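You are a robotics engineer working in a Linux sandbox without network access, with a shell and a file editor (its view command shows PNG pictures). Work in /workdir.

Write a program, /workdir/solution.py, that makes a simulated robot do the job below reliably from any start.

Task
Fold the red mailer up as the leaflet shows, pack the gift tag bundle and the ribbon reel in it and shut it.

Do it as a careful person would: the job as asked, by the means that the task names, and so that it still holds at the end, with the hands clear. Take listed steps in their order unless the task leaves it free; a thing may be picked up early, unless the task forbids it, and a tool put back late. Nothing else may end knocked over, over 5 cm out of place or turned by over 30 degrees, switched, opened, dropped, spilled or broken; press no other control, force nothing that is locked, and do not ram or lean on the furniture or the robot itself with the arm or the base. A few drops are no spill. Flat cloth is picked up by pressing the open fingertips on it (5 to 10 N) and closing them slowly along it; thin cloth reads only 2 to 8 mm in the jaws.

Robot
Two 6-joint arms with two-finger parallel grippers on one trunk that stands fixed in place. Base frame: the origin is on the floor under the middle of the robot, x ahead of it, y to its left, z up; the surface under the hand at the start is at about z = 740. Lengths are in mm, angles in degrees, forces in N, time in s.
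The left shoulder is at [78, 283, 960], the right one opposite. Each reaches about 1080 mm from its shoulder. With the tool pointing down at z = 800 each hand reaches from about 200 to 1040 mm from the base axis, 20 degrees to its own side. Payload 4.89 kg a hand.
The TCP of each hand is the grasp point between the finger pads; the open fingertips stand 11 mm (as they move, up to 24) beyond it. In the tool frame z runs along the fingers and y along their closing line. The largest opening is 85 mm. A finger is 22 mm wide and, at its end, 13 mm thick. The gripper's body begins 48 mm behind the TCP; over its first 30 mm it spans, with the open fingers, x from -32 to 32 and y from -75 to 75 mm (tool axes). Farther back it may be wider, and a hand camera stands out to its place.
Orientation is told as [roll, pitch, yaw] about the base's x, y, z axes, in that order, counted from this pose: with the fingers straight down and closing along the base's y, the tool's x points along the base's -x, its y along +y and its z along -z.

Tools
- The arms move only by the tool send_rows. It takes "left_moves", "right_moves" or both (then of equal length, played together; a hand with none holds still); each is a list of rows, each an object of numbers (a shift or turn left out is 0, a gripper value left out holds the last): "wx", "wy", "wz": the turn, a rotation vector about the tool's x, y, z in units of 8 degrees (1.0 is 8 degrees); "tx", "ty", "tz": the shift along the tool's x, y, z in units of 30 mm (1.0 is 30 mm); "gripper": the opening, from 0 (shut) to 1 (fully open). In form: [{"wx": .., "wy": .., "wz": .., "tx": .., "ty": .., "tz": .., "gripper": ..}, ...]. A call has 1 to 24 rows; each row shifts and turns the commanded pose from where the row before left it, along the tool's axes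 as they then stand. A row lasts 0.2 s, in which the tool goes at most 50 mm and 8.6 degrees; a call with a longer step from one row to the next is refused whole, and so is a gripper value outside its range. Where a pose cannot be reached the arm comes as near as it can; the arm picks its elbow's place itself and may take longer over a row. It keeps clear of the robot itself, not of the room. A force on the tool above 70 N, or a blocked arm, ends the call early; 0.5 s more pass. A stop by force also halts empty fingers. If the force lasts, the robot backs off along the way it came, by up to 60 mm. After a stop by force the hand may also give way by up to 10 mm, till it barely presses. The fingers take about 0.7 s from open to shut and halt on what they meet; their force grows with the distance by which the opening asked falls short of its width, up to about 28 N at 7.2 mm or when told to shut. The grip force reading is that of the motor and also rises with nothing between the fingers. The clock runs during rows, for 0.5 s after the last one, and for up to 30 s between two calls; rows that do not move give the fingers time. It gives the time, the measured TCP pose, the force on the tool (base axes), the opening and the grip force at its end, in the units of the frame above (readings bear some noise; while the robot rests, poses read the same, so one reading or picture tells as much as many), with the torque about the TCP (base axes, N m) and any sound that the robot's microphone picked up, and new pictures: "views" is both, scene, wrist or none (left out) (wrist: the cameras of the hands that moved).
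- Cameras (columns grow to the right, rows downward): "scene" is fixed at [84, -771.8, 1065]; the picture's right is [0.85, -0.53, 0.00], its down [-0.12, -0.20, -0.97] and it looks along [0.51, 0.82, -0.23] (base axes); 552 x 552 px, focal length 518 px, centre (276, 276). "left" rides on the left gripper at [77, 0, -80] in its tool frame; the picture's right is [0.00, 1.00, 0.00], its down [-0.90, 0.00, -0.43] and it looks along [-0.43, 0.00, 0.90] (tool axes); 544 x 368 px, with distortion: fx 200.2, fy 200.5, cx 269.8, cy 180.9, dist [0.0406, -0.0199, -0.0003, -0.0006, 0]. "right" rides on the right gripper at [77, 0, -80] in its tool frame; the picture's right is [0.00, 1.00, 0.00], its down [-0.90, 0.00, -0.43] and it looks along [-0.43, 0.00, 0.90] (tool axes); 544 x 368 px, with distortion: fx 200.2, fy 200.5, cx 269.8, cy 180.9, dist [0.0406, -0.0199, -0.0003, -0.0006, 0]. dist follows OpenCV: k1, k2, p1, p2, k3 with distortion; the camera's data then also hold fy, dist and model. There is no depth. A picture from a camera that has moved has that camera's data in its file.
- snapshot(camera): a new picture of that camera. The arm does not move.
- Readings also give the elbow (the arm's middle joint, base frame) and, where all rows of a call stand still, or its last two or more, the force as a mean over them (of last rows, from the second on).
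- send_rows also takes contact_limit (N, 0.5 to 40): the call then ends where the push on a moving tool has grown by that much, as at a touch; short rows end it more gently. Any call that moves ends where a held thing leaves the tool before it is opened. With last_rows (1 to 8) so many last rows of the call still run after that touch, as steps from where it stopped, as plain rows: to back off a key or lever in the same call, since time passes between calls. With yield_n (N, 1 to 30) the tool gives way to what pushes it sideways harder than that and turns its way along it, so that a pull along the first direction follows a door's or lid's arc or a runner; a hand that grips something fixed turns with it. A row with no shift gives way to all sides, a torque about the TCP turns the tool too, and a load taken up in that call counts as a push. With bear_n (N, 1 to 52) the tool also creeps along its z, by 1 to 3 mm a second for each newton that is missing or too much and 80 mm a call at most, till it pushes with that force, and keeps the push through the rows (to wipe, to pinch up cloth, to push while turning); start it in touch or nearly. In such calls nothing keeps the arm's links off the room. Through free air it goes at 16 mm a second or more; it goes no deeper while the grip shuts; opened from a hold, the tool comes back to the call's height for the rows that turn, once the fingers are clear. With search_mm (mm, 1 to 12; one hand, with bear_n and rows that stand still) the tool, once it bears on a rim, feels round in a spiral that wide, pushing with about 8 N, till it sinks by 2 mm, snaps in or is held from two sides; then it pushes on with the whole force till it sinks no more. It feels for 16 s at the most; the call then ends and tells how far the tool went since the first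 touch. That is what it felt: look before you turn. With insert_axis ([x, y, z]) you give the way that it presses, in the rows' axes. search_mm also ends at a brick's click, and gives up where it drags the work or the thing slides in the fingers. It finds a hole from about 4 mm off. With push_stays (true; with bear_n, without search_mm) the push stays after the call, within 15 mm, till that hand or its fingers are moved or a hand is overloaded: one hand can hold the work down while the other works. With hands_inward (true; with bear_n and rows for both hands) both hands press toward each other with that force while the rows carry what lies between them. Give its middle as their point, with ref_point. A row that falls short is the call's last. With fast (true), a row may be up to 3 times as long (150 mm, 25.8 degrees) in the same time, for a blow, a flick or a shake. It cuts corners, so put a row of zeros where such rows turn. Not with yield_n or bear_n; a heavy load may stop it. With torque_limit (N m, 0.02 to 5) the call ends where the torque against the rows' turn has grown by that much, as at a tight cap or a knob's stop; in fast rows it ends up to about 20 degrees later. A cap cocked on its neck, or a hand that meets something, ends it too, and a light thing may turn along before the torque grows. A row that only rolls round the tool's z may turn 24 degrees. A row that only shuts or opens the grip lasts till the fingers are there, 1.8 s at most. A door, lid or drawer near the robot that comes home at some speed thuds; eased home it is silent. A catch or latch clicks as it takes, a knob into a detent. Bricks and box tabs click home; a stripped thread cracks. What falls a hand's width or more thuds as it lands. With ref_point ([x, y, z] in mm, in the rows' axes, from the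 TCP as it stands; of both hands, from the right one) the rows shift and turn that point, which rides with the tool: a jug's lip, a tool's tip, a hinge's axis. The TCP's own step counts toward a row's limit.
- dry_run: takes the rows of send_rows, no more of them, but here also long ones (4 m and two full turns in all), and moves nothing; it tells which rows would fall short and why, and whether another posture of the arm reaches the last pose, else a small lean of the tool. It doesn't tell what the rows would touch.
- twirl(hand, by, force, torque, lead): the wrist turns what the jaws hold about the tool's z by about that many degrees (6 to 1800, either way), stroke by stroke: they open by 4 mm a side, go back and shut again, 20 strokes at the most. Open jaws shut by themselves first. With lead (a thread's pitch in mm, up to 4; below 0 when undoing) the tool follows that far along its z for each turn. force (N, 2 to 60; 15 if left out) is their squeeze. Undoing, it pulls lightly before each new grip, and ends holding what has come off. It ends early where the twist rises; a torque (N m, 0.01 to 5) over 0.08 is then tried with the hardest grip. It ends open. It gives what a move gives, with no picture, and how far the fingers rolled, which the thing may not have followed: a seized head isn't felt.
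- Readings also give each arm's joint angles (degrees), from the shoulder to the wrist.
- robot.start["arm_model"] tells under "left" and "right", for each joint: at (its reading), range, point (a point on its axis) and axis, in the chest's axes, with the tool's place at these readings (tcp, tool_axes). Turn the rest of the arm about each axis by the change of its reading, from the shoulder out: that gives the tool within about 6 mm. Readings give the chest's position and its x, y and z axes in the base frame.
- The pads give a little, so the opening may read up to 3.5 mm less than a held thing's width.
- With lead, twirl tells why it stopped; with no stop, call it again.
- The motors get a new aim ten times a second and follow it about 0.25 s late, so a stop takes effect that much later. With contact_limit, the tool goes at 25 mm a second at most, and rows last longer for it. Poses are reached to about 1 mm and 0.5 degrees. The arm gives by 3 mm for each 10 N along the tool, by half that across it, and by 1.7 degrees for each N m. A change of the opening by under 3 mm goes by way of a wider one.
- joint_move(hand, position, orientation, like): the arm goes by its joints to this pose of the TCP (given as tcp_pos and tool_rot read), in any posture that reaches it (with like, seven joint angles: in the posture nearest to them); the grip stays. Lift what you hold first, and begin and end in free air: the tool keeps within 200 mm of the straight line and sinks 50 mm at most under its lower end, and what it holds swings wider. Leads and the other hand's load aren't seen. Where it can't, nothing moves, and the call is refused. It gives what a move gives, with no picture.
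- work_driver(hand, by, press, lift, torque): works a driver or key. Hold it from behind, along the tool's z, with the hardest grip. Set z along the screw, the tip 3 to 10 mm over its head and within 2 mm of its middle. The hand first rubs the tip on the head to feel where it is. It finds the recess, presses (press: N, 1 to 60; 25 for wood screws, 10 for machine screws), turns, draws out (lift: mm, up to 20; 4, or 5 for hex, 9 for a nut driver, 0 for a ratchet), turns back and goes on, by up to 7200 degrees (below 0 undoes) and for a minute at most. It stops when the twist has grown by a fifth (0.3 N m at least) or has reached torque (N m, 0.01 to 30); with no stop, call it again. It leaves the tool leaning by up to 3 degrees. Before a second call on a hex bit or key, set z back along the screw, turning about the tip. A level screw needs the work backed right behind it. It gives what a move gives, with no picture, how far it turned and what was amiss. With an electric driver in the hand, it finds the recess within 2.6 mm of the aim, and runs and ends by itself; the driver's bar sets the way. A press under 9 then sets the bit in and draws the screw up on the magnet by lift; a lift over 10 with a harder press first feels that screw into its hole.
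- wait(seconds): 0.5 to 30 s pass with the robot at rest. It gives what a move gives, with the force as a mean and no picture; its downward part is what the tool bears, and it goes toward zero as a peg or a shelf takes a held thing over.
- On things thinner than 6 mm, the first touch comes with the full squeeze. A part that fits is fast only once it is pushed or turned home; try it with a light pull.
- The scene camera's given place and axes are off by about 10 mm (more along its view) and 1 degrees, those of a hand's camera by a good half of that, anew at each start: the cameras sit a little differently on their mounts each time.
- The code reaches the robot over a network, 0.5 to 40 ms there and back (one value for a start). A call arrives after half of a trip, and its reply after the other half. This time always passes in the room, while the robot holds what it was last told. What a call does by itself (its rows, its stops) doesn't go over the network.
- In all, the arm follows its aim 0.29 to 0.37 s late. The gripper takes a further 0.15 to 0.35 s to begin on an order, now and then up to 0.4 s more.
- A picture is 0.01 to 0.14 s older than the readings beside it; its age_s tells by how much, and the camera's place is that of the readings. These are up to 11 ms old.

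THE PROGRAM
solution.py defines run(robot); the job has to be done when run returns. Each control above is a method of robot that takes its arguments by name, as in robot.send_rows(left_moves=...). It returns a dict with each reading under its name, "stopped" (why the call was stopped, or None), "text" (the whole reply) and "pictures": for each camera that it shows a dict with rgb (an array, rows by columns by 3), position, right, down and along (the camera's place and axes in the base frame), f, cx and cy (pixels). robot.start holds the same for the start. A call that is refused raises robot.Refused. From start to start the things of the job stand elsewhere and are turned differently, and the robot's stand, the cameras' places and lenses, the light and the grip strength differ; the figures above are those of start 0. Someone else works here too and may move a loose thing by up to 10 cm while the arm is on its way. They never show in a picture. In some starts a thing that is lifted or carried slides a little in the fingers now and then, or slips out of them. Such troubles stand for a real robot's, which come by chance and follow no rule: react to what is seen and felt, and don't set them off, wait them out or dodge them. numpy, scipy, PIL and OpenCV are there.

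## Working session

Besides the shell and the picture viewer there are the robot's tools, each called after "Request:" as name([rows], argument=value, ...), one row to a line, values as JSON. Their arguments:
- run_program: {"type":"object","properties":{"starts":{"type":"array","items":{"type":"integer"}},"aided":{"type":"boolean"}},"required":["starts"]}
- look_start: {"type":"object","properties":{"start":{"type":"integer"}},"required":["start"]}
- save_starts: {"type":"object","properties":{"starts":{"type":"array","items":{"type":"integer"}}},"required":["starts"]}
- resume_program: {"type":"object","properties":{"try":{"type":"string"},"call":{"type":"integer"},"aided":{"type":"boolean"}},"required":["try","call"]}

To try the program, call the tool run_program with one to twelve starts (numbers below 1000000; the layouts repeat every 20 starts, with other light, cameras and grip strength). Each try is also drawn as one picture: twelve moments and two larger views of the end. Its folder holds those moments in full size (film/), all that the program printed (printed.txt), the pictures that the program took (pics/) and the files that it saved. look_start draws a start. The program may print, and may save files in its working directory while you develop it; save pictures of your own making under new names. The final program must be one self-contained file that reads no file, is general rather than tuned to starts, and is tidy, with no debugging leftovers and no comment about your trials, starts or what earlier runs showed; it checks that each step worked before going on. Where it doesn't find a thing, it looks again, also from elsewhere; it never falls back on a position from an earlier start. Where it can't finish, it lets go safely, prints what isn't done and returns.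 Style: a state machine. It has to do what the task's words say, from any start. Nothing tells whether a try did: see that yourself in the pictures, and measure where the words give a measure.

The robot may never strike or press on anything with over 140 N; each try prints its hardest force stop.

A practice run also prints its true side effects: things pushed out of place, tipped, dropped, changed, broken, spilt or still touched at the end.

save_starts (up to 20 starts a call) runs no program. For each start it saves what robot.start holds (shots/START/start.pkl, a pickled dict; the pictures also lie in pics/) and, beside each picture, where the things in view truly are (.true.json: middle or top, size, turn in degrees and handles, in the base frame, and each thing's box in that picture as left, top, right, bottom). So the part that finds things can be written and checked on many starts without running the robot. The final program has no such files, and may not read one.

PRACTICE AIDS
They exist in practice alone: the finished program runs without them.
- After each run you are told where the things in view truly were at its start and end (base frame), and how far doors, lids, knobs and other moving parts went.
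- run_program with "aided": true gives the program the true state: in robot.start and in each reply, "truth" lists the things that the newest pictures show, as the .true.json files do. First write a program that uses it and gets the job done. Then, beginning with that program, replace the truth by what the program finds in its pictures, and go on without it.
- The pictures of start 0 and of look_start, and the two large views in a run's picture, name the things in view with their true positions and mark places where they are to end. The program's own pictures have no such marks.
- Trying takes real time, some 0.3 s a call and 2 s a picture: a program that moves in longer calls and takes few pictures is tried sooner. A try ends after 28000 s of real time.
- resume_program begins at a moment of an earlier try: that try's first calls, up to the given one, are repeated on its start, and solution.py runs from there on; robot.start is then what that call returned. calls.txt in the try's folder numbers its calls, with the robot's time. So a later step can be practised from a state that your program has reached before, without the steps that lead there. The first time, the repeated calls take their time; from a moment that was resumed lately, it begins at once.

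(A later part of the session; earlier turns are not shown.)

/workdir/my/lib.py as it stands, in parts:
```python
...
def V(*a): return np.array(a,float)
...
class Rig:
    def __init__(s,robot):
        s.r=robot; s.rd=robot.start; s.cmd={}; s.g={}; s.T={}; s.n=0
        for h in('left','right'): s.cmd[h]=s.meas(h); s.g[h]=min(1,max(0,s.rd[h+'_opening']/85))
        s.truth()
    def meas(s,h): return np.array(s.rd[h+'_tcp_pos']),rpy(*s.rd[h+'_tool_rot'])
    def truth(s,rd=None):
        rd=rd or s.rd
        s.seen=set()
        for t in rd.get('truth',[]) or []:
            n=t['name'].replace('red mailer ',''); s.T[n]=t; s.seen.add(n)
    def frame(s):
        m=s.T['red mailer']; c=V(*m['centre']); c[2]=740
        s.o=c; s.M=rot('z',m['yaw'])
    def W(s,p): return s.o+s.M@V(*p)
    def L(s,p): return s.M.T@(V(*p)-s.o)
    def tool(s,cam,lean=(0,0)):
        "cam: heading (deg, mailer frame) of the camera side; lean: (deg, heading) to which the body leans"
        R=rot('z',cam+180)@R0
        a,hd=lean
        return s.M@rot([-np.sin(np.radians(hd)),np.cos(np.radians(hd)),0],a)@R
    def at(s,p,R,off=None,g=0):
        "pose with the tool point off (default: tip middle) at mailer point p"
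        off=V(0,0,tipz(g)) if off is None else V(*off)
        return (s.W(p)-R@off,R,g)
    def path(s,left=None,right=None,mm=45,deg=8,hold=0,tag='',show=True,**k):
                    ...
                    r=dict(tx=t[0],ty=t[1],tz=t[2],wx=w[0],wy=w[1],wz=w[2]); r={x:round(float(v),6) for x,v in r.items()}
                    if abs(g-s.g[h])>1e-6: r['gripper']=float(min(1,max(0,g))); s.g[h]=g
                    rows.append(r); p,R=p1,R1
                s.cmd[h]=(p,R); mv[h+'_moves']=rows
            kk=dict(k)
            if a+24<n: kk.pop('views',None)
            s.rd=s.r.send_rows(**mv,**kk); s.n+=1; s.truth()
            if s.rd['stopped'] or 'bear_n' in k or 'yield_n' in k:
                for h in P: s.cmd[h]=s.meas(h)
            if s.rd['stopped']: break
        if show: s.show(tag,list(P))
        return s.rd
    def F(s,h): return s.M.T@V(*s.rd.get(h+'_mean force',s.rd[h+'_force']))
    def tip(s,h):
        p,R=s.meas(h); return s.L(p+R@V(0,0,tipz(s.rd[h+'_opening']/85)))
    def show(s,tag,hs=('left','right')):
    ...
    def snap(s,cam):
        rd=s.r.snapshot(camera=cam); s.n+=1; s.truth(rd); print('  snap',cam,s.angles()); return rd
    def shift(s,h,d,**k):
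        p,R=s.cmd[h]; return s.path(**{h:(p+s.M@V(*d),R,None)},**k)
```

Request:
run_program(starts=[17], aided=true)

```text
start 17: the program ran to its end; ended at 28 s after 16 calls; force stops 0; side effects: gift mailer is still touched; picture: runs/004_start17/film.png
truly, at the start (base frame, mm): red mailer middle [630.0, -1.0, 741.0], turned -81.0 degrees; gift tag bundle middle [768.0, 221.0, 748.0], turned 45.0 degrees; red mailer inside top [634.0, 0.0, 742.0], turned -81.0 degrees; ribbon reel middle [583.0, -248.0, 749.0], turned 157.0 degrees; red mailer left inner wall middle [604.0, 167.0, 741.0], turned to -0.0 degrees (shut 90.0, open 0.0); red mailer right inner wall middle [655.0, -170.0, 741.0], turned to -0.0 degrees (shut 90.0, open 0.0); red mailer left wall top middle [608.0, 138.0, 741.0], turned to -0.0 degrees (shut 90.0, open 0.0); red mailer right wall top middle [651.0, -140.0, 741.0], turned to -0.0 degrees (shut 90.0, open 0.0); red mailer left outer wall middle [613.0, 107.0, 741.0], turned to -0.0 degrees (shut 90.0, open 0.0); red mailer right outer wall middle [646.0, -109.0, 741.0], turned to -0.0 degrees (shut 90.0, open 0.0); red mailer left back ear middle [691.0, 110.0, 741.0], turned to 0.0 degrees (shut 90.0, open 0.0); red mailer left front ear middle [537.0, 87.0, 741.0], turned to -0.0 degrees (shut 90.0, open 0.0); red mailer right back ear middle [722.0, -89.0, 741.0], turned to 0.0 degrees (shut 90.0, open 0.0); red mailer right front ear middle [568.0, -112.0, 741.0], turned to -0.0 degrees (shut 90.0, open 0.0); red mailer left lid wing middle [773.0, 115.0, 741.0], turned to 0.0 degrees (shut 90.0, open 0.0); red mailer right lid wing middle [801.0, -70.0, 741.0], turned to 0.0 degrees (shut 90.0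, open 0.0)
truly, at the end (base frame, mm): red mailer middle [631.0, -1.0, 741.0], turned -81.0 degrees; gift tag bundle middle [768.0, 221.0, 748.0], turned 45.0 degrees; red mailer inside top [635.0, 0.0, 742.0], turned -81.0 degrees; ribbon reel middle [583.0, -248.0, 749.0], turned 157.0 degrees; red mailer left outer wall middle [613.0, 107.0, 741.0], turned to 0.0 degrees (shut 90.0, open 0.0); red mailer front wall middle [552.0, -13.0, 741.0], turned to 0.0 degrees (shut 90.0, open 0.0); red mailer right front ear middle [570.0, -112.0, 741.0], turned to 0.0 degrees (shut 90.0, open 0.0); red mailer left back ear middle [691.0, 111.0, 741.0], turned to 0.0 degrees (shut 90.0, open 0.0); red mailer left wall top middle [608.0, 138.0, 741.0], turned to -0.0 degrees (shut 90.0, open 0.0); red mailer back wall middle [709.0, 12.0, 741.0], turned to -0.0 degrees (shut 90.0, open 0.0); red mailer left front ear middle [538.0, 86.0, 741.0], turned to 0.0 degrees (shut 90.0, open 0.0); red mailer left inner wall middle [604.0, 167.0, 741.0], turned to -0.0 degrees (shut 90.0, open 0.0); red mailer right outer wall middle [648.0, -109.0, 741.0], turned to 0.0 degrees (shut 90.0, open 0.0); red mailer right wall top middle [653.0, -139.0, 741.0], turned to -0.0 degrees (shut 90.0, open 0.0); red mailer left lid wing middle [773.0, 117.0, 741.0], turned to 0.0 degrees (shut 90.0, open 0.0); red mailer lid middle [786.0, 24.0, 741.0], turned to 0.0 degrees (shut 90.0, open 0.0)
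truly, parts that move: red mailer left inner wall turns from 90 (shut) to 0 (open) degrees: -0 at the start, -0 to -0 on the way, -0 at the end; red mailer right inner wall turns from 90 (shut) to 0 (open) degrees: -0 at the start, -0 to -0 on the way, -0 at the end; red mailer left wall top turns from 90 (shut) to 0 (open) degrees: -0 at the start, -0 to -0 on the way, -0 at the end; red mailer right wall top turns from 90 (shut) to 0 (open) degrees: -0 at the start, -0 to -0 on the way, -0 at the end; red mailer left outer wall turns from 90 (shut) to 0 (open) degrees: -0 at the start, -0 to -0 on the way, 0 at the end; red mailer right outer wall turns from 90 (shut) to 0 (open) degrees: -0 at the start, -0 to -0 on the way, 0 at the end; red mailer left back ear turns from 90 (shut) to 0 (open) degrees: 0 at the start, 0 to 0 on the way, 0 at the end; red mailer left front ear turns from 90 (shut) to 0 (open) degrees: -0 at the start, -0 to -0 on the way, 0 at the end
#1 3s  | L tip[-50.5   8.8 102. ] F[-0.5 -0.8  0.1] o0 | R tip[  44.9 -129.4   98.6] F[0.3 0.8 0.7] o0  M[0. 0. 1.] y-81 t0
#2 4s  | L tip[-48.   10.3  20.9] F[ 0.   0.4 -0.4] o0 | R tip[  43.4 -129.4   15.3] F[ 0.2  0.3 -0.2] o0  M[0. 0. 1.] y-81 t0
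#3 7s table | R tip[  44.5 -130.    -0.3] F[-0.4  0.3  0.5] o0 STOP stopped in row 10 (right hand): the force on the tool changed by as mu  M[0. 0. 1.] y-81 t0
#4 8s  | R tip[  44.5 -130.    -0.3] F[ 0.  -0.3 -0.1] o0  M[0. 0. 1.] y-81 t0
#5 11s hold | L tip[-48.2  10.2   7.9] F[0.1 1.1 0.5] o0 STOP stopped in row 9 (left hand): the force on the tool changed by as much  M[0. 0. 1.] y-81 t0
#6 12s  | L tip[-48.1  10.2   7.7] F[-0.  -0.9  4.4] o0  M[0. 0. 1.] y-81 t0
#7 14s  | R tip[  44.7 -125.6   -0.2] F[ 0.2 -0.   0.1] o0  M[0. 0. 1.] y-81 t0
#8 16s edge | R tip[  44.6 -118.6    0.6] F[-0.   0.6  0.7] o0 STOP stopped in row 9 (right hand): the force on the tool changed by as muc  M[0.2 1.  1. ] y-81 t0
#9 17s  | R tip[  44.6 -118.7    0.6] F[ 0.2 -0.1  0.2] o0  M[0.2 1.  1. ] y-81 t0
#10 19s a4 | R tip[  45.6 -118.2    3.7] F[ 0.3 -0.1  0.4] o0  M[0.2 1.  1. ] y-81 t0
#10 19s  | L tip[-48.3  10.5   7.9] F[-0.2 -0.2  0.3] o0  M[0.2 1.  1. ] y-81 t0
#11 21s a8 | R tip[  45.3 -118.     7.1] F[ 0.2 -0.1  0. ] o0  M[0.2 1.  1. ] y-81 t0
#11 21s  | L tip[-48.2  10.4   7.9] F[-0.2  0.1  0.1] o0  M[0.2 1.  1. ] y-81 t0
#12 22s a12 | R tip[  45.  -117.2   11. ] F[-0.1  0.2 -0.2] o0  M[0.2 1.  1. ] y-81 t0
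#12 22s  | L tip[-48.2  10.4   7.9] F[-0.1 -0.4  0.5] o0  M[0.2 1.  1. ] y-81 t0
#13 24s a16 | R tip[  44.6 -115.4   15.2] F[-0.  -0.2 -0.3] o0  M[0.2 1.  1. ] y-81 t0
#13 24s  | L tip[-48.3  10.5   7.9] F[0.1 0.  0.1] o0  M[0.2 1.  1. ] y-81 t0
#14 26s a20 | R tip[  44.7 -113.5   19.1] F[ 0.3 -0.3  0. ] o0  M[0.2 1.  1. ] y-81 t0
#14 26s  | L tip[-48.3  10.5   7.9] F[-0.2  0.1  0.6] o0  M[0.2 1.  1. ] y-81 t0
#15 28s a30 | R tip[  45.3 -109.1   28.2] F[0.1 0.1 0. ] o0  M[0.2 1.  1. ] y-81 t0
#15 28s  | L tip[-48.2  10.5   7.9] F[0.1 0.1 0.7] o0  M[0.2 1.  1. ] y-81 t0
  snap scene  M[0.2 1.  1. ] y-81 t0
```

```bash
cd /workdir; cat >> my/lib.py <<'E'
    def press(s,h,n=15,d=(0,0,-1),rows=4,**k):
        ax=s.cmd[h][1].T@s.M@V(*d)
        return s.path(**{h:(*s.cmd[h],None)},hold=rows,bear_n=n,push_stays=True,insert_axis=[float(a) for a in ax],tag='press',**k)
E
cat > my/e1.py <<'E'
def run(robot):
    s=Rig(robot); s.frame()
    RL=s.tool(180,(35,180)); RR=s.tool(-90)
    s.path(left=s.at((-50,10,100),RL),right=s.at((45,-130,100),RR),show=False)
    s.path(left=s.at((-50,10,11),RL),right=s.at((45,-123,5),RR),hold=2,show=False)
    s.press('left',20)
    s.shift('right',(0,0,-8),contact_limit=3,mm=1,tag='table')
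    s.shift('right',(0,6,0),contact_limit=3,mm=1,tag='edge',hold=3)
    s.show('',['left'])
    t0=s.L(s.cmd['right'][0])
    ax=[float(a) for a in RR.T@s.M@V(0,1,0)]
    s.path(right=(s.W(t0),RR,0),hold=4,bear_n=4,insert_axis=ax,tag='bear')
    for a in [4,8,12,16,20,30]:
        d=V(0,56*(1-np.cos(np.radians(a))),56*np.sin(np.radians(a)))
        s.path(right=(s.W(t0+d),RR,0),mm=1,hold=3,tag=f'a{a}',views='wrist' if a in(8,30) else 'none',bear_n=4,insert_axis=ax)
        s.show('',['left'])
    s.snap('scene')
E
cat my/lib.py my/e1.py > solution.py
```

```text
(no output)
```

Request:
run_program(starts=[17], aided=true)

```text
start 17: the program ran to its end; ended at 29 s after 13 calls; force stops 0; side effects: gift mailer is still touched; picture: runs/005_start17/film.png
truly, at the start (base frame, mm): red mailer middle [630.0, -1.0, 741.0], turned -81.0 degrees; gift tag bundle middle [768.0, 221.0, 748.0], turned 45.0 degrees; red mailer inside top [634.0, 0.0, 742.0], turned -81.0 degrees; ribbon reel middle [583.0, -248.0, 749.0], turned 157.0 degrees; red mailer left inner wall middle [604.0, 167.0, 741.0], turned to -0.0 degrees (shut 90.0, open 0.0); red mailer right inner wall middle [655.0, -170.0, 741.0], turned to -0.0 degrees (shut 90.0, open 0.0); red mailer left wall top middle [608.0, 138.0, 741.0], turned to -0.0 degrees (shut 90.0, open 0.0); red mailer right wall top middle [651.0, -140.0, 741.0], turned to -0.0 degrees (shut 90.0, open 0.0); red mailer left outer wall middle [613.0, 107.0, 741.0], turned to -0.0 degrees (shut 90.0, open 0.0); red mailer right outer wall middle [646.0, -109.0, 741.0], turned to -0.0 degrees (shut 90.0, open 0.0); red mailer left back ear middle [691.0, 110.0, 741.0], turned to 0.0 degrees (shut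 90.0, open 0.0); red mailer left front ear middle [537.0, 87.0, 741.0], turned to -0.0 degrees (shut 90.0, open 0.0); red mailer right back ear middle [722.0, -89.0, 741.0], turned to 0.0 degrees (shut 90.0, open 0.0); red mailer right front ear middle [568.0, -112.0, 741.0], turned to -0.0 degrees (shut 90.0, open 0.0); red mailer left lid wing middle [773.0, 115.0, 741.0], turned to 0.0 degrees (shut 90.0, open 0.0); red mailer right lid wing middle [801.0, -70.0, 741.0], turned to 0.0 degrees (shut 90.0, open 0.0)
truly, at the end (base frame, mm): red mailer middle [632.0, -1.0, 741.0], turned -81.0 degrees; gift tag bundle middle [768.0, 221.0, 748.0], turned 45.0 degrees; red mailer inside top [636.0, 0.0, 742.0], turned -81.0 degrees; ribbon reel middle [583.0, -248.0, 749.0], turned 157.0 degrees; red mailer left outer wall middle [614.0, 107.0, 741.0], turned to 0.0 degrees (shut 90.0, open 0.0); red mailer front wall middle [554.0, -14.0, 741.0], turned to 0.0 degrees (shut 90.0, open 0.0); red mailer right front ear middle [571.0, -113.0, 741.0], turned to 0.0 degrees (shut 90.0, open 0.0); red mailer left back ear middle [692.0, 111.0, 741.0], turned to 0.0 degrees (shut 90.0, open 0.0); red mailer left wall top middle [609.0, 137.0, 741.0], turned to -0.0 degrees (shut 90.0, open 0.0); red mailer back wall middle [710.0, 12.0, 741.0], turned to 0.0 degrees (shut 90.0, open 0.0); red mailer left front ear middle [538.0, 86.0, 741.0], turned to 0.0 degrees (shut 90.0, open 0.0); red mailer left inner wall middle [604.0, 167.0, 741.0], turned to -0.0 degrees (shut 90.0, open 0.0); red mailer right outer wall middle [650.0, -109.0, 741.0], turned to 0.1 degrees (shut 90.0, open 0.0); red mailer right wall top middle [655.0, -139.0, 741.0], turned to -0.0 degrees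 (shut 90.0, open 0.0); red mailer left lid wing middle [773.0, 117.0, 741.0], turned to 0.0 degrees (shut 90.0, open 0.0); red mailer lid middle [787.0, 25.0, 741.0], turned to -0.0 degrees (shut 90.0, open 0.0)
truly, parts that move: red mailer left inner wall turns from 90 (shut) to 0 (open) degrees: -0 at the start, -0 to -0 on the way, -0 at the end; red mailer right inner wall turns from 90 (shut) to 0 (open) degrees: -0 at the start, -0 to -0 on the way, -0 at the end; red mailer left wall top turns from 90 (shut) to 0 (open) degrees: -0 at the start, -0 to -0 on the way, -0 at the end; red mailer right wall top turns from 90 (shut) to 0 (open) degrees: -0 at the start, -0 to -0 on the way, -0 at the end; red mailer left outer wall turns from 90 (shut) to 0 (open) degrees: -0 at the start, -0 to -0 on the way, 0 at the end; red mailer right outer wall turns from 90 (shut) to 0 (open) degrees: -0 at the start, -0 to 0.2 on the way, 0.1 at the end; red mailer left back ear turns from 90 (shut) to 0 (open) degrees: 0 at the start, 0 to 0 on the way, 0 at the end; red mailer left front ear turns from 90 (shut) to 0 (open) degrees: -0 at the start, -0 to -0 on the way, 0 at the end
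#3 6s press | L tip[-49.   10.7   7.6] F[-1.  -3.4 15.1] o0  M[0. 0. 1.] y-81 t0
#4 8s table | R tip[  44.9 -124.2   -0.4] F[ 0.6 -0.4  0. ] o0 STOP stopped in row 8 (right hand): the force on the tool changed by as muc  M[0. 0. 1.] y-81 t0
#5 10s edge | R tip[  45.  -119.2    0.4] F[-0.1 -0.1 -0.7] o0 STOP stopped in row 7 (right hand): the force on the tool changed by as muc  M[0. 0. 1.] y-81 t0
#5 10s  | L tip[-49.1  11.    7.6] F[-1.  -3.9 20.3] o0 STOP stopped in row 7 (right hand): the force on the tool changed by as muc  M[0. 0. 1.] y-81 t0
#6 12s bear | R tip[  45.8 -118.     0.4] F[ 0.3 -2.5  0.1] o0  M[0.2 1.  1. ] y-81 t0
#7 14s a4 | R tip[  44.7 -117.5    3.5] F[ 0.7 -3.5 -0.3] o0 FW=3 M[0.2 1.  1. ] y-81 t0
#7 14s  | L tip[-49.2  11.7   7.3] F[-0.6 -2.2 19.9] o0 FW=3 M[0.2 1.  1. ] y-81 t0
#8 16s a8 | R tip[  44.7 -116.5    8. ] F[ 1.  -2.9 -0.5] o0 FW=7 M[0.2 1.  1. ] y-81 t0
#8 16s  | L tip[-49.2  11.9   7.3] F[-0.6 -1.5 19.6] o0 FW=7 M[0.2 1.  1. ] y-81 t0
#9 18s a12 | R tip[  45.6 -111.1   13. ] F[ 0.  -0.1 -0. ] o0  M[0.3 2.  1. ] y-81 t0
#9 18s  | L tip[-49.1  12.    7.3] F[-0.5 -1.6 19.5] o0  M[0.3 2.  1. ] y-81 t0
#10 21s a16 | R tip[  44.7 -105.4   15.7] F[ 0.  -0.  -0.2] o0  M[0.3 2.  1. ] y-81 t0
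#10 21s  | L tip[-49.1  11.9   7.3] F[-0.6 -1.5 19.8] o0  M[0.3 2.  1. ] y-81 t0
#11 25s a20 | R tip[ 44.5 -99.1  19.4] F[-0.1 -0.  -0.3] o0  M[0.3 2.  1. ] y-81 t0
#11 25s  | L tip[-49.1  11.9   7.3] F[-0.6 -1.6 19.7] o0  M[0.3 2.  1. ] y-81 t0
#12 29s a30 | R tip[ 44.3 -89.8  28.6] F[-0.2 -0.3  0. ] o0  M[0.3 2.  1. ] y-81 t0
#12 29s  | L tip[-49.1  11.9   7.3] F[-0.1 -1.4 19.7] o0  M[0.3 2.  1. ] y-81 t0
  snap scene  M[0.3 2.  1. ] y-81 t0
```

```bash
cd /workdir; cat > my/e1.py <<'E'
def run(robot):
    s=Rig(robot); s.frame()
    RL=s.tool(180,(35,180)); RR=s.tool(-90)
    s.path(left=s.at((-30,30,100),RL),right=s.at((15,-130,100),RR),show=False)
    s.path(left=s.at((-30,30,11),RL),right=s.at((35,-123,5),RR),hold=2,show=False)
    s.press('left',30)
    s.shift('right',(0,0,-8),contact_limit=3,mm=1,tag='table')
    ax=[float(a) for a in RR.T@s.M@V(0,0,-1)]
    t0=s.tip('right')
    def arc(a,r): 
        return s.at((35,-50.9-r*np.cos(np.radians(a))-11,r*np.sin(np.radians(a))-0.5),RR)
    s.path(right=[arc(0,54)],mm=3,hold=2,tag='in')
    s.path(right=[arc(a,53.5) for a in (3,8,14,20,27,34,40)],hold=3,tag='arc',views='wrist')
    s.show('',['left'])
    s.path(right=[arc(40,53.5)],hold=10,tag='wait')
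    s.shift('right',(0,-25,0),hold=3,tag='release')
    s.shift('right',(0,0,0),hold=10,tag='wait',views='wrist')
E
cat my/lib.py my/e1.py > solution.py
```

```text
(no output)
```

Request:
run_program(starts=[17], aided=true)

```text
start 17: the program ran to its end; ended at 20 s after 9 calls; force stops 0; side effects: gift mailer is still touched; picture: runs/006_start17/film.png
truly, at the start (base frame, mm): red mailer middle [630.0, -1.0, 741.0], turned -81.0 degrees; gift tag bundle middle [768.0, 221.0, 748.0], turned 45.0 degrees; red mailer inside top [634.0, 0.0, 742.0], turned -81.0 degrees; ribbon reel middle [583.0, -248.0, 749.0], turned 157.0 degrees; red mailer left inner wall middle [604.0, 167.0, 741.0], turned to -0.0 degrees (shut 90.0, open 0.0); red mailer right inner wall middle [655.0, -170.0, 741.0], turned to -0.0 degrees (shut 90.0, open 0.0); red mailer left wall top middle [608.0, 138.0, 741.0], turned to -0.0 degrees (shut 90.0, open 0.0); red mailer right wall top middle [651.0, -140.0, 741.0], turned to -0.0 degrees (shut 90.0, open 0.0); red mailer left outer wall middle [613.0, 107.0, 741.0], turned to -0.0 degrees (shut 90.0, open 0.0); red mailer right outer wall middle [646.0, -109.0, 741.0], turned to -0.0 degrees (shut 90.0, open 0.0); red mailer left back ear middle [691.0, 110.0, 741.0], turned to 0.0 degrees (shut 90.0, open 0.0); red mailer left front ear middle [537.0, 87.0, 741.0], turned to -0.0 degrees (shut 90.0, open 0.0); red mailer right back ear middle [722.0, -89.0, 741.0], turned to 0.0 degrees (shut 90.0, open 0.0); red mailer right front ear middle [568.0, -112.0, 741.0], turned to -0.0 degrees (shut 90.0, open 0.0); red mailer left lid wing middle [773.0, 115.0, 741.0], turned to 0.0 degrees (shut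 90.0, open 0.0); red mailer right lid wing middle [801.0, -70.0, 741.0], turned to 0.0 degrees (shut 90.0, open 0.0)
truly, at the end (base frame, mm): red mailer middle [631.0, -1.0, 741.0], turned -81.0 degrees; gift tag bundle middle [768.0, 221.0, 748.0], turned 45.0 degrees; red mailer inside top [635.0, -1.0, 742.0], turned -81.0 degrees; ribbon reel middle [583.0, -248.0, 749.0], turned 157.0 degrees; red mailer back wall middle [710.0, 12.0, 741.0], turned to 0.1 degrees (shut 90.0, open 0.0); red mailer left outer wall middle [614.0, 107.0, 741.0], turned to 0.1 degrees (shut 90.0, open 0.0); red mailer left back ear middle [692.0, 111.0, 741.0], turned to 0.1 degrees (shut 90.0, open 0.0); red mailer front wall middle [555.0, -14.0, 749.0], turned to 16.7 degrees (shut 90.0, open 0.0); red mailer right front ear middle [572.0, -113.0, 749.0], turned to 0.0 degrees (shut 90.0, open 0.0); red mailer left wall top middle [609.0, 137.0, 741.0], turned to -0.0 degrees (shut 90.0, open 0.0); red mailer left front ear middle [539.0, 86.0, 749.0], turned to 0.0 degrees (shut 90.0, open 0.0); red mailer left inner wall middle [604.0, 167.0, 741.0], turned to -0.0 degrees (shut 90.0, open 0.0); red mailer lid middle [787.0, 24.0, 741.0], turned to -0.0 degrees (shut 90.0, open 0.0); red mailer left lid wing middle [773.0, 117.0, 741.0], turned to 0.0 degrees (shut 90.0, open 0.0); red mailer right back ear middle [725.0, -88.0, 741.0], turned to 0.0 degrees (shut 90.0, open 0.0); red mailer right outer wall middle [649.0, -109.0, 741.0], turned to 0.0 degrees (shut 90.0, open 0.0)
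truly, parts that move: red mailer left inner wall turns from 90 (shut) to 0 (open) degrees: -0 at the start, -0 to -0 on the way, -0 at the end; red mailer right inner wall turns from 90 (shut) to 0 (open) degrees: -0 at the start, -0 to -0 on the way, -0 at the end; red mailer left wall top turns from 90 (shut) to 0 (open) degrees: -0 at the start, -0 to -0 on the way, -0 at the end; red mailer right wall top turns from 90 (shut) to 0 (open) degrees: -0 at the start, -0 to -0 on the way, -0 at the end; red mailer left outer wall turns from 90 (shut) to 0 (open) degrees: -0 at the start, -0 to 0.1 on the way, 0.1 at the end; red mailer right outer wall turns from 90 (shut) to 0 (open) degrees: -0 at the start, -0 to -0 on the way, 0 at the end; red mailer left back ear turns from 90 (shut) to 0 (open) degrees: 0 at the start, 0 to 0.1 on the way, 0.1 at the end; red mailer left front ear turns from 90 (shut) to 0 (open) degrees: -0 at the start, -0 to -0 on the way, 0 at the end
#3 6s press | L tip[-29.3  31.3   7.3] F[-1.3 -3.2 20. ] o0  M[0. 0. 1.] y-81 t0
#4 8s table | R tip[  34.7 -124.2   -0.4] F[-0.7  1.1  1.4] o0 STOP stopped in row 8 (right hand): the force on the tool changed by as muc  M[0. 0. 1.] y-81 t0
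#5 10s in | R tip[  35.8 -118.5   -0.1] F[ 0.7 -7.5  1.1] o0  M[0. 0. 1.] y-81 t0
#6 13s arc | R tip[  36.7 -105.2   35.3] F[ 1.5 -9.7  4.8] o0 ERR3 FW=38 M[0.2 1.  1. ] y-81 t0
#6 13s  | L tip[-29.4  32.5   7.5] F[-0.3 -0.3 28.6] o0 FW=38 M[0.2 1.  1. ] y-81 t0
#7 15s wait | R tip[  36.8 -105.    35.3] F[ 1.7 -8.8  4.6] o0 ERR3 FW=38 M[0.2 1.  1. ] y-81 t0
#8 17s release | R tip[  35.2 -127.9   34. ] F[ 0.1 -0.3  0. ] o0 FW=17 M[0.2 1.  1. ] y-81 t0
#9 20s wait | R tip[  35.2 -127.9   34. ] F[-0.1  0.1 -0.2] o0 FW=17 M[0.2 1.  1. ] y-81 t0
```

```bash
cd /workdir; cat > my/e1.py <<'E'
def run(robot):
    s=Rig(robot); s.frame()
    RL=s.tool(180,(35,180)); RR=s.tool(-90)
    s.shift('left',(0,0,10),show=False)
    s.path(left=s.at((-60,80,11),RL),right=s.at((35,-125,3),RR),hold=2,show=False)
    s.press('left',20)
    def arc(a):
        c,n=np.cos(np.radians(a)),np.sin(np.radians(a))
        if a<=90: return s.at((35,-50.9-56.5*c-.8*n-11,max(3,56*n-15)),RR)
        return s.at((35,-50.9-41*c-.8*n-11,41*n+.8),RR)
    for A in (60,90,105,115,125,140):
        s.path(right=[arc(a) for a in list(range(max(15,A-50),A,8))+[A]],hold=6,tag=f'arc{A}')
        s.path(right=[arc(a) for a in range(A-8,A-45,-8)],hold=3,tag=f'back',views='wrist' if A==115 else 'none')
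    s.path(right=[arc(70)],hold=20,tag='wait')
    s.rd=robot.wait(seconds=30); s.truth(); s.show('wait30')
E
cat my/lib.py my/e1.py > solution.py
```

```text
(no output)
```

Request:
resume_program(try="006_start17", call=9, aided=true)

```text
start 17: the program ran to its end; ended at 93 s after 17 calls; force stops 0; side effects: gift mailer is still touched; gift mailer back is still touched; picture: runs/007_start17/film.png
truly, at the start (base frame, mm): red mailer middle [630.0, -1.0, 741.0], turned -81.0 degrees; gift tag bundle middle [768.0, 221.0, 748.0], turned 45.0 degrees; red mailer inside top [634.0, 0.0, 742.0], turned -81.0 degrees; ribbon reel middle [583.0, -248.0, 749.0], turned 157.0 degrees; red mailer left inner wall middle [604.0, 167.0, 741.0], turned to -0.0 degrees (shut 90.0, open 0.0); red mailer right inner wall middle [655.0, -170.0, 741.0], turned to -0.0 degrees (shut 90.0, open 0.0); red mailer left wall top middle [608.0, 138.0, 741.0], turned to -0.0 degrees (shut 90.0, open 0.0); red mailer right wall top middle [651.0, -140.0, 741.0], turned to -0.0 degrees (shut 90.0, open 0.0); red mailer left outer wall middle [613.0, 107.0, 741.0], turned to -0.0 degrees (shut 90.0, open 0.0); red mailer right outer wall middle [646.0, -109.0, 741.0], turned to -0.0 degrees (shut 90.0, open 0.0); red mailer left back ear middle [691.0, 110.0, 741.0], turned to 0.0 degrees (shut 90.0, open 0.0); red mailer left front ear middle [537.0, 87.0, 741.0], turned to -0.0 degrees (shut 90.0, open 0.0); red mailer right back ear middle [722.0, -89.0, 741.0], turned to 0.0 degrees (shut 90.0, open 0.0); red mailer right front ear middle [568.0, -112.0, 741.0], turned to -0.0 degrees (shut 90.0, open 0.0); red mailer left lid wing middle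 [773.0, 115.0, 741.0], turned to 0.0 degrees (shut 90.0, open 0.0); red mailer right lid wing middle [801.0, -70.0, 741.0], turned to 0.0 degrees (shut 90.0, open 0.0)
truly, at the end (base frame, mm): red mailer middle [659.0, 23.0, 741.0], turned -84.0 degrees; gift tag bundle middle [768.0, 221.0, 748.0], turned 45.0 degrees; red mailer inside top [663.0, 24.0, 742.0], turned -84.0 degrees; ribbon reel middle [583.0, -248.0, 749.0], turned 157.0 degrees; red mailer left back ear middle [726.0, 131.0, 741.0], turned to 0.7 degrees (shut 90.0, open 0.0); red mailer back wall middle [738.0, 31.0, 741.0], turned to 0.1 degrees (shut 90.0, open 0.0); red mailer right front ear middle [593.0, -84.0, 749.0], turned to 0.1 degrees (shut 90.0, open 0.0); red mailer left outer wall middle [648.0, 132.0, 741.0], turned to 0.1 degrees (shut 90.0, open 0.0); red mailer front wall middle [581.0, 15.0, 749.0], turned to 16.4 degrees (shut 90.0, open 0.0); red mailer left wall top middle [645.0, 163.0, 741.0], turned to -0.1 degrees (shut 90.0, open 0.0); red mailer left lid wing middle [808.0, 133.0, 741.0], turned to 0.4 degrees (shut 90.0, open 0.0); red mailer left inner wall middle [642.0, 193.0, 741.0], turned to -0.0 degrees (shut 90.0, open 0.0); red mailer lid middle [816.0, 39.0, 741.0], turned to 0.1 degrees (shut 90.0, open 0.0); red mailer left front ear middle [573.0, 116.0, 749.0], turned to -0.0 degrees (shut 90.0, open 0.0); red mailer right outer wall middle [670.0, -86.0, 741.0], turned to 0.6 degrees (shut 90.0, open 0.0); red mailer right wall top middle [673.0, -116.0, 742.0], turned to -0.1 degrees (shut 90.0, open 0.0)
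truly, parts that move: red mailer left inner wall turns from 90 (shut) to 0 (open) degrees: -0 at the start, -0 to -0 on the way, -0 at the end; red mailer right inner wall turns from 90 (shut) to 0 (open) degrees: -0 at the start, -0 to -0 on the way, -0 at the end; red mailer left wall top turns from 90 (shut) to 0 (open) degrees: -0 at the start, -0.1 to -0 on the way, -0.1 at the end; red mailer right wall top turns from 90 (shut) to 0 (open) degrees: -0 at the start, -0.1 to -0 on the way, -0.1 at the end; red mailer left outer wall turns from 90 (shut) to 0 (open) degrees: -0 at the start, -0 to 0.1 on the way, 0.1 at the end; red mailer right outer wall turns from 90 (shut) to 0 (open) degrees: -0 at the start, -0 to 0.7 on the way, 0.6 at the end; red mailer left back ear turns from 90 (shut) to 0 (open) degrees: 0 at the start, 0 to 0.7 on the way, 0.7 at the end; red mailer left front ear turns from 90 (shut) to 0 (open) degrees: -0 at the start, -0 to -0 on the way, -0 at the end
#3 24s press | L tip[-56.9  75.9   7.6] F[ 5.1 -7.9 21.4] o0 FW=16 M[-17.5  30.1   1. ] y-84 t0
#4 27s arc60 | R tip[ 35.4 -90.4  33.5] F[0.  0.  0.2] o0 FW=16 M[-17.5  30.1   1. ] y-84 t0
#5 29s back | R tip[  34.4 -114.4    3.6] F[ 0.1 -0.   0.1] o0 FW=16 M[-17.5  30.1   1. ] y-84 t0
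#6 32s arc90 | R tip[ 35.1 -63.2  40.9] F[-0.   0.2  0.1] o0 FW=16 M[-18.5  30.3   1. ] y-84 t0
#7 35s back | R tip[ 35.4 -98.4  27.1] F[-0.   0.   0.2] o0 FW=16 M[-18.5  30.3   1. ] y-84 t0
#8 38s arc105 | R tip[ 34.3 -52.4  40.2] F[ 0.1 -0.  -0. ] o0 FW=16 M[-18.5  30.3   1. ] y-84 t0
#9 40s back | R tip[ 34.  -86.9  35.9] F[ 0.  -0.1 -0.2] o0 FW=16 M[-18.5  30.3   1. ] y-84 t0
#10 44s arc115 | R tip[ 35.1 -44.4  37.2] F[0.1 0.1 0.1] o0 FW=16 M[-18.3  31.3   1. ] y-84 t0
#11 46s back | R tip[ 35.3 -76.4  38.9] F[-0.1 -0.4  0.1] o0 FW=16 M[-18.3  31.3   1. ] y-84 t0
#12 50s arc125 | R tip[ 35.2 -37.6  34.5] F[0.1 0.2 0.2] o0 FW=16 M[-18.3  31.3   1. ] y-84 t0
#13 52s back | R tip[ 34.9 -67.4  41. ] F[ 0.2  0.2 -0.3] o0 FW=16 M[-19.3  31.4   1. ] y-84 t0
#14 55s arc140 | R tip[ 35.1 -31.7  26.7] F[ 0.1 -0.1  0. ] o0 FW=16 M[-19.3  31.4   1. ] y-84 t0
#15 57s back | R tip[ 34.3 -55.5  40.6] F[0.1 0.1 0.1] o0 FW=16 M[-19.3  31.4   1. ] y-84 t0
#16 62s wait | R tip[ 34.2 -81.6  35.9] F[ 0.1 -0.1  0.1] o0 FW=16 M[-19.3  31.4   1. ] y-84 t0
#16 93s wait30 | L tip[-58.7  78.    7.3] F[ 2.  -2.7 20.3] o0 ERR3 | R tip[ 34.2 -81.5  35.9] F[-0. -0. -0.] o0 FW=16 M[-19.3  31.4   1. ] y-84 t0
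```

```bash
cd /workdir; python3 - <<'E'
s=open('my/lib.py').read()
s=s.replace("""                for h in P: s.cmd[h]=s.meas(h)
""","""                for h in P: s.cmd[h]=s.aim(h)
""")
s=s.replace("for h in('left','right'): s.cmd[h]=s.meas(h);","for h in('left','right'): s.cmd[h]=s.aim(h);")
s=s.replace("""    def truth(s,rd=None):""","""    def aim(s,h):
        p,R=s.meas(h); f=V(*s.rd.get(h+'_mean force',s.rd[h+'_force']))
        if np.linalg.norm(f)<3: return p,R
        return p-R@(V(.15,.15,.3)*(R.T@f)),R
    def free(s,h,dz=15,**k):
        s.shift(h,(0,0,dz+np.linalg.norm(s.aim(h)[0]-s.meas(h)[0])),hold=2,show=False,**k); s.cmd[h]=s.aim(h)
    def truth(s,rd=None):""")
open('my/lib.py','w').write(s)
e=open('my/e1.py').read().replace("s.shift('left',(0,0,10),show=False)","s.free('left')")
open('my/e1.py','w').write(e)
E
cat my/lib.py my/e1.py > solution.py
```

```text
(no output)
```

Request:
resume_program(try="006_start17", call=9, aided=true)

```text
start 17: the program ran to its end; ended at 93 s after 17 calls; force stops 0; side effects: gift mailer back is still touched; picture: runs/008_start17/film.png
truly, at the start (base frame, mm): red mailer middle [630.0, -1.0, 741.0], turned -81.0 degrees; gift tag bundle middle [768.0, 221.0, 748.0], turned 45.0 degrees; red mailer inside top [634.0, 0.0, 742.0], turned -81.0 degrees; ribbon reel middle [583.0, -248.0, 749.0], turned 157.0 degrees; red mailer left inner wall middle [604.0, 167.0, 741.0], turned to -0.0 degrees (shut 90.0, open 0.0); red mailer right inner wall middle [655.0, -170.0, 741.0], turned to -0.0 degrees (shut 90.0, open 0.0); red mailer left wall top middle [608.0, 138.0, 741.0], turned to -0.0 degrees (shut 90.0, open 0.0); red mailer right wall top middle [651.0, -140.0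, 741.0], turned to -0.0 degrees (shut 90.0, open 0.0); red mailer left outer wall middle [613.0, 107.0, 741.0], turned to -0.0 degrees (shut 90.0, open 0.0); red mailer right outer wall middle [646.0, -109.0, 741.0], turned to -0.0 degrees (shut 90.0, open 0.0); red mailer left back ear middle [691.0, 110.0, 741.0], turned to 0.0 degrees (shut 90.0, open 0.0); red mailer left front ear middle [537.0, 87.0, 741.0], turned to -0.0 degrees (shut 90.0, open 0.0); red mailer right back ear middle [722.0, -89.0, 741.0], turned to 0.0 degrees (shut 90.0, open 0.0); red mailer right front ear middle [568.0, -112.0, 741.0], turned to -0.0 degrees (shut 90.0, open 0.0); red mailer left lid wing middle [773.0, 115.0, 741.0], turned to 0.0 degrees (shut 90.0, open 0.0); red mailer right lid wing middle [801.0, -70.0, 741.0], turned to 0.0 degrees (shut 90.0, open 0.0)
truly, at the end (base frame, mm): red mailer middle [635.0, -2.0, 741.0], turned -79.0 degrees; gift tag bundle middle [768.0, 221.0, 748.0], turned 45.0 degrees; red mailer inside top [639.0, -2.0, 742.0], turned -79.0 degrees; ribbon reel middle [583.0, -248.0, 749.0], turned 157.0 degrees; red mailer left back ear middle [692.0, 111.0, 741.0], turned to 0.3 degrees (shut 90.0, open 0.0); red mailer front wall middle [577.0, -13.0, 769.0], turned to 74.2 degrees (shut 90.0, open 0.0); red mailer back wall middle [713.0, 12.0, 741.0], turned to 0.5 degrees (shut 90.0, open 0.0); red mailer right front ear middle [596.0, -112.0, 768.0], turned to 0.0 degrees (shut 90.0, open 0.0); red mailer left lid wing middle [773.0, 119.0, 741.0], turned to 0.4 degrees (shut 90.0, open 0.0); red mailer left outer wall middle [614.0, 105.0, 741.0], turned to 0.1 degrees (shut 90.0, open 0.0); red mailer left wall top middle [609.0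, 135.0, 742.0], turned to -0.0 degrees (shut 90.0, open 0.0); red mailer lid middle [790.0, 27.0, 741.0], turned to 0.1 degrees (shut 90.0, open 0.0); red mailer left inner wall middle [603.0, 165.0, 742.0], turned to -0.0 degrees (shut 90.0, open 0.0); red mailer right outer wall middle [655.0, -110.0, 742.0], turned to -0.0 degrees (shut 90.0, open 0.0); red mailer left front ear middle [559.0, 86.0, 768.0], turned to -0.0 degrees (shut 90.0, open 0.0); red mailer right wall top middle [661.0, -140.0, 742.0], turned to -0.0 degrees (shut 90.0, open 0.0)
truly, parts that move: red mailer left inner wall turns from 90 (shut) to 0 (open) degrees: -0 at the start, -0 to -0 on the way, -0 at the end; red mailer right inner wall turns from 90 (shut) to 0 (open) degrees: -0 at the start, -0 to -0 on the way, -0 at the end; red mailer left wall top turns from 90 (shut) to 0 (open) degrees: -0 at the start, -0 to -0 on the way, -0 at the end; red mailer right wall top turns from 90 (shut) to 0 (open) degrees: -0 at the start, -0 to -0 on the way, -0 at the end; red mailer left outer wall turns from 90 (shut) to 0 (open) degrees: -0 at the start, -0 to 0.1 on the way, 0.1 at the end; red mailer right outer wall turns from 90 (shut) to 0 (open) degrees: -0 at the start, -0 to -0 on the way, -0 at the end; red mailer left back ear turns from 90 (shut) to 0 (open) degrees: 0 at the start, 0 to 0.3 on the way, 0.3 at the end; red mailer left front ear turns from 90 (shut) to 0 (open) degrees: -0 at the start, -0 to -0 on the way, -0 at the end
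#3 24s press | L tip[-59.5  78.6   7.5] F[-1.3 -3.6 16.1] o0 ERR4 FW=17 M[0. 0. 1.] y-81 t0
#4 27s arc60 | R tip[ 35.9 -90.5  34.2] F[ 0.3 -2.8  1.2] o0 FW=58 M[1.3 1.8 1. ] y-80 t0
#5 30s back | R tip[  34.6 -114.5    3.8] F[ 0.1  0.2 -0.2] o0 FW=28 M[1.3 1.8 1. ] y-80 t0
#6 33s arc90 | R tip[ 35.1 -63.5  41.1] F[-0.  -1.3  0.6] o0 FW=85 M[1.5 2.8 2. ] y-80 t1
#7 35s back | R tip[ 35.6 -98.4  27.3] F[-0.3 -0.2 -0.1] o0 FW=46 M[1.5 2.8 2. ] y-80 t1
#8 39s arc105 | R tip[ 34.4 -52.5  40.9] F[-0.5 -1.4  0.5] o0 FW=99 M[1.5 2.8 1. ] y-79 t0
#9 41s back | R tip[ 34.4 -86.8  35.9] F[-0.1 -0.1 -0.2] o0 FW=60 M[1.5 2.8 2. ] y-79 t1
#10 44s arc115 | R tip[ 34.8 -44.5  37.2] F[ 0.6 -1.3  0.8] o0 FW=112 M[1.5 2.8 1. ] y-79 t0
#11 47s back | R tip[ 34.8 -76.   38.8] F[-0.2 -0.4 -0.2] o0 BW=1 FW=72 M[1.5 2.8 2. ] y-79 t1
#12 50s arc125 | R tip[ 35.6 -38.6  34.4] F[-0.8 -1.6  0.6] o0 FW=121 M[2.4 2.7 1. ] y-79 t0
#13 52s back | R tip[ 35.3 -67.   40.8] F[-0.  -0.3  0. ] o0 BW=1 FW=81 M[2.4 2.7 2. ] y-79 t1
#14 56s arc140 | R tip[ 35.2 -32.2  26.6] F[ 0.  -0.5  1.7] o0 FW=136 M[2.4 2.7 1. ] y-79 t0
#15 58s back | R tip[ 34.  -55.4  41.2] F[ 0.1 -0.7 -0.1] o0 BW=1 FW=94 M[2.6 3.6 2. ] y-79 t1
#16 63s wait | R tip[ 34.4 -81.6  35.8] F[ 0.1 -0.  -0.1] o0 FW=74 M[2.6 3.6 2. ] y-79 t1
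#16 93s wait30 | L tip[-59.2  80.    7.6] F[-0.  -1.3 19.7] o0 ERR4 | R tip[ 34.4 -81.6  35.8] F[ 0. -0. -0.] o0 FW=74 M[1.6 3.8 1. ] y-79 t1
```

```bash
cd /workdir; cat > my/e1.py <<'E'
def run(robot):
    s=Rig(robot); s.frame()
    RR=s.tool(-90)
    def arc(a,r=45):
        c,n=np.cos(np.radians(a)),np.sin(np.radians(a))
        return s.at((25,-50.9-r*c-.8*n-11,r*n+.8-.8*c),RR)
    def w(t,tag):
        s.rd=robot.wait(seconds=t); s.truth(); print('   ',tag,np.round(s.F('right'),2).tolist(),s.T['front wall']['now'],s.tip('right'))
    w(4,'zero')
    for A,t in ((100,4),(120,4),(150,2),(150,30),(165,4),(176,4)):
        s.path(right=[arc(a) for a in list(range(70,A,10))+[A]],show=False); w(t,f'at {A}')
        s.path(right=[arc(a) for a in range(A-10,55,-10)],show=False); w(1,'rest')
    # from the inside
    s.shift('right',(0,0,40),show=False)
    s.path(right=s.at((25,-5,80),RR),show=False); s.path(right=s.at((25,-5,45),RR),show=False)
    def ins(a,r=45):
        c,n=np.cos(np.radians(a)),np.sin(np.radians(a))
        return s.at((25,-50.9-r*c+.8*n+11,r*n+.8+.8*c),RR)
    for A in (80,65,50,30,10):
        s.path(right=[ins(a) for a in list(range(90,A,-10))+[A]],show=False); w(4,f'back to {A}')
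        s.path(right=[ins(a) for a in range(A+10,100,10)]+[s.at((25,-10,45),RR)],show=False); w(1,'rest')
    s.show('end')
E
cat my/lib.py my/e1.py > solution.py
```

```text
(no output)
```

Request:
resume_program(try="008_start17", call=26, aided=true)

```text
start 17: the program ran to its end; ended at 235 s after 48 calls; force stops 0; side effects: gift mailer back is still touched; picture: runs/009_start17/film.png
truly, at the start (base frame, mm): red mailer middle [630.0, -1.0, 741.0], turned -81.0 degrees; gift tag bundle middle [768.0, 221.0, 748.0], turned 45.0 degrees; red mailer inside top [634.0, 0.0, 742.0], turned -81.0 degrees; ribbon reel middle [583.0, -248.0, 749.0], turned 157.0 degrees; red mailer left inner wall middle [604.0, 167.0, 741.0], turned to -0.0 degrees (shut 90.0, open 0.0); red mailer right inner wall middle [655.0, -170.0, 741.0], turned to -0.0 degrees (shut 90.0, open 0.0); red mailer left wall top middle [608.0, 138.0, 741.0], turned to -0.0 degrees (shut 90.0, open 0.0); red mailer right wall top middle [651.0, -140.0, 741.0], turned to -0.0 degrees (shut 90.0, open 0.0); red mailer left outer wall middle [613.0, 107.0, 741.0], turned to -0.0 degrees (shut 90.0, open 0.0); red mailer right outer wall middle [646.0, -109.0, 741.0], turned to -0.0 degrees (shut 90.0, open 0.0); red mailer left back ear middle [691.0, 110.0, 741.0], turned to 0.0 degrees (shut 90.0, open 0.0); red mailer left front ear middle [537.0, 87.0, 741.0], turned to -0.0 degrees (shut 90.0, open 0.0); red mailer right back ear middle [722.0, -89.0, 741.0], turned to 0.0 degrees (shut 90.0, open 0.0); red mailer right front ear middle [568.0, -112.0, 741.0], turned to -0.0 degrees (shut 90.0, open 0.0); red mailer left lid wing middle [773.0, 115.0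, 741.0], turned to 0.0 degrees (shut 90.0, open 0.0); red mailer right lid wing middle [801.0, -70.0, 741.0], turned to 0.0 degrees (shut 90.0, open 0.0)
truly, at the end (base frame, mm): red mailer middle [636.0, -3.0, 741.0], turned -79.0 degrees; gift tag bundle middle [768.0, 221.0, 748.0], turned 45.0 degrees; red mailer inside top [640.0, -2.0, 742.0], turned -79.0 degrees; ribbon reel middle [583.0, -248.0, 749.0], turned 157.0 degrees; red mailer left back ear middle [693.0, 111.0, 741.0], turned to 0.4 degrees (shut 90.0, open 0.0); red mailer back wall middle [714.0, 13.0, 741.0], turned to 0.3 degrees (shut 90.0, open 0.0); red mailer front wall middle [565.0, -17.0, 760.0], turned to 39.2 degrees (shut 90.0, open 0.0); red mailer left lid wing middle [774.0, 120.0, 741.0], turned to 0.4 degrees (shut 90.0, open 0.0); red mailer left outer wall middle [615.0, 104.0, 741.0], turned to 0.1 degrees (shut 90.0, open 0.0); red mailer left wall top middle [609.0, 135.0, 741.0], turned to -0.0 degrees (shut 90.0, open 0.0); red mailer right outer wall middle [658.0, -110.0, 741.0], turned to 0.0 degrees (shut 90.0, open 0.0); red mailer lid middle [791.0, 28.0, 741.0], turned to 0.1 degrees (shut 90.0, open 0.0); red mailer right front ear middle [584.0, -116.0, 757.0], turned to -4.4 degrees (shut 90.0, open 0.0); red mailer left inner wall middle [603.0, 164.0, 741.0], turned to -0.0 degrees (shut 90.0, open 0.0); red mailer right wall top middle [664.0, -141.0, 741.0], turned to 0.0 degrees (shut 90.0, open 0.0); red mailer right back ear middle [732.0, -86.0, 741.0], turned to 0.1 degrees (shut 90.0, open 0.0)
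truly, parts that move: red mailer left inner wall turns from 90 (shut) to 0 (open) degrees: -0 at the start, -0 to -0 on the way, -0 at the end; red mailer right inner wall turns from 90 (shut) to 0 (open) degrees: -0 at the start, -0 to -0 on the way, -0 at the end; red mailer left wall top turns from 90 (shut) to 0 (open) degrees: -0 at the start, -0 to -0 on the way, -0 at the end; red mailer right wall top turns from 90 (shut) to 0 (open) degrees: -0 at the start, -0 to -0 on the way, 0 at the end; red mailer left outer wall turns from 90 (shut) to 0 (open) degrees: -0 at the start, -0 to 0.2 on the way, 0.1 at the end; red mailer right outer wall turns from 90 (shut) to 0 (open) degrees: -0 at the start, -0 to 0.1 on the way, 0 at the end; red mailer left back ear turns from 90 (shut) to 0 (open) degrees: 0 at the start, 0 to 0.4 on the way, 0.4 at the end; red mailer left front ear turns from 90 (shut) to 0 (open) degrees: -0 at the start, -79.3 to -0 on the way, -0.8 at the end
    zero [-0.08, -0.13, 0.08] 74.4 [ 28.8 -86.4  35.4]
    at 100 [0.0, -0.62, 0.19] 98.6 [ 24.7 -55.4  47.5]
    rest [-0.06, -0.14, 0.02] 74.5 [ 25.8 -85.3  40.5]
    at 120 [-0.23, -0.79, 0.47] 118.6 [ 25.8 -41.1  41.6]
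    rest [-0.1, -0.31, -0.03] 74.5 [ 25.1 -85.3  41.4]
    at 150 [0.77, -3.51, 2.5] 145.7 [ 26.3 -24.1  27. ]
    rest [0.05, -0.15, 0.09] 83.0 [ 25.9 -85.3  40.8]
    at 150 [-0.34, -2.04, 2.94] 146.4 [ 25.4 -23.4  26.5]
    rest [-0.1, -0.09, -0.21] 87.5 [ 25.4 -86.   40.6]
    at 165 [0.24, -5.46, 10.35] 158.7 [ 25.1 -18.4  17.7]
    rest [0.16, -0.18, -0.09] 93.2 [ 25.7 -82.   44. ]
    at 176 [-0.51, -2.71, 11.86] 167.2 [ 25.5 -16.   11.1]
    rest [0.05, 0.01, -0.07] 99.1 [ 25.  -87.2  39.2]
    back to 80 [0.3, 0.91, 0.74] 76.1 [ 24.1 -47.   45.9]
    rest [0.03, -0.06, 0.02] 79.9 [ 25.8 -10.   46.4]
    back to 65 [0.07, 0.76, 0.08] 54.0 [ 25.6 -59.   43.9]
    rest [0.06, -0.1, 0.05] 78.5 [25.8 -8.7 46.6]
    back to 50 [0.1, 0.94, 0.49] 40.5 [ 25.8 -68.4  37.5]
    rest [0.1, 0.32, -0.11] 68.8 [ 24.5 -10.6  47.9]
    back to 30 [-0.22, 0.39, 0.32] 28.8 [ 25.9 -78.2  26.1]
    rest [-0.03, 0.03, 0.06] 56.2 [ 25.6 -10.3  47.9]
    back to 10 [-0.11, -0.25, 0.64] 13.1 [ 24.3 -83.6  12.2]
    rest [-0.01, -0.2, 0.16] 39.2 [ 25.8 -10.2  47.4]
#25 236s end | L tip[-59.3  79.1   7.6] F[ 0.  -0.5 19.5] o0 ERR5 | R tip[ 25.8 -10.2  47.4] F[-0.  -0.2  0.2] o0 ERR3 FW=39 RFE=-4 M[0.2 1.  1. ] y-79 t0
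```

```bash
cd /workdir; tail -3 runs/008_start17/calls.txt
```

```text
24 57.9 s send_rows
25 62.8 s send_rows
26 93.3 s wait
```

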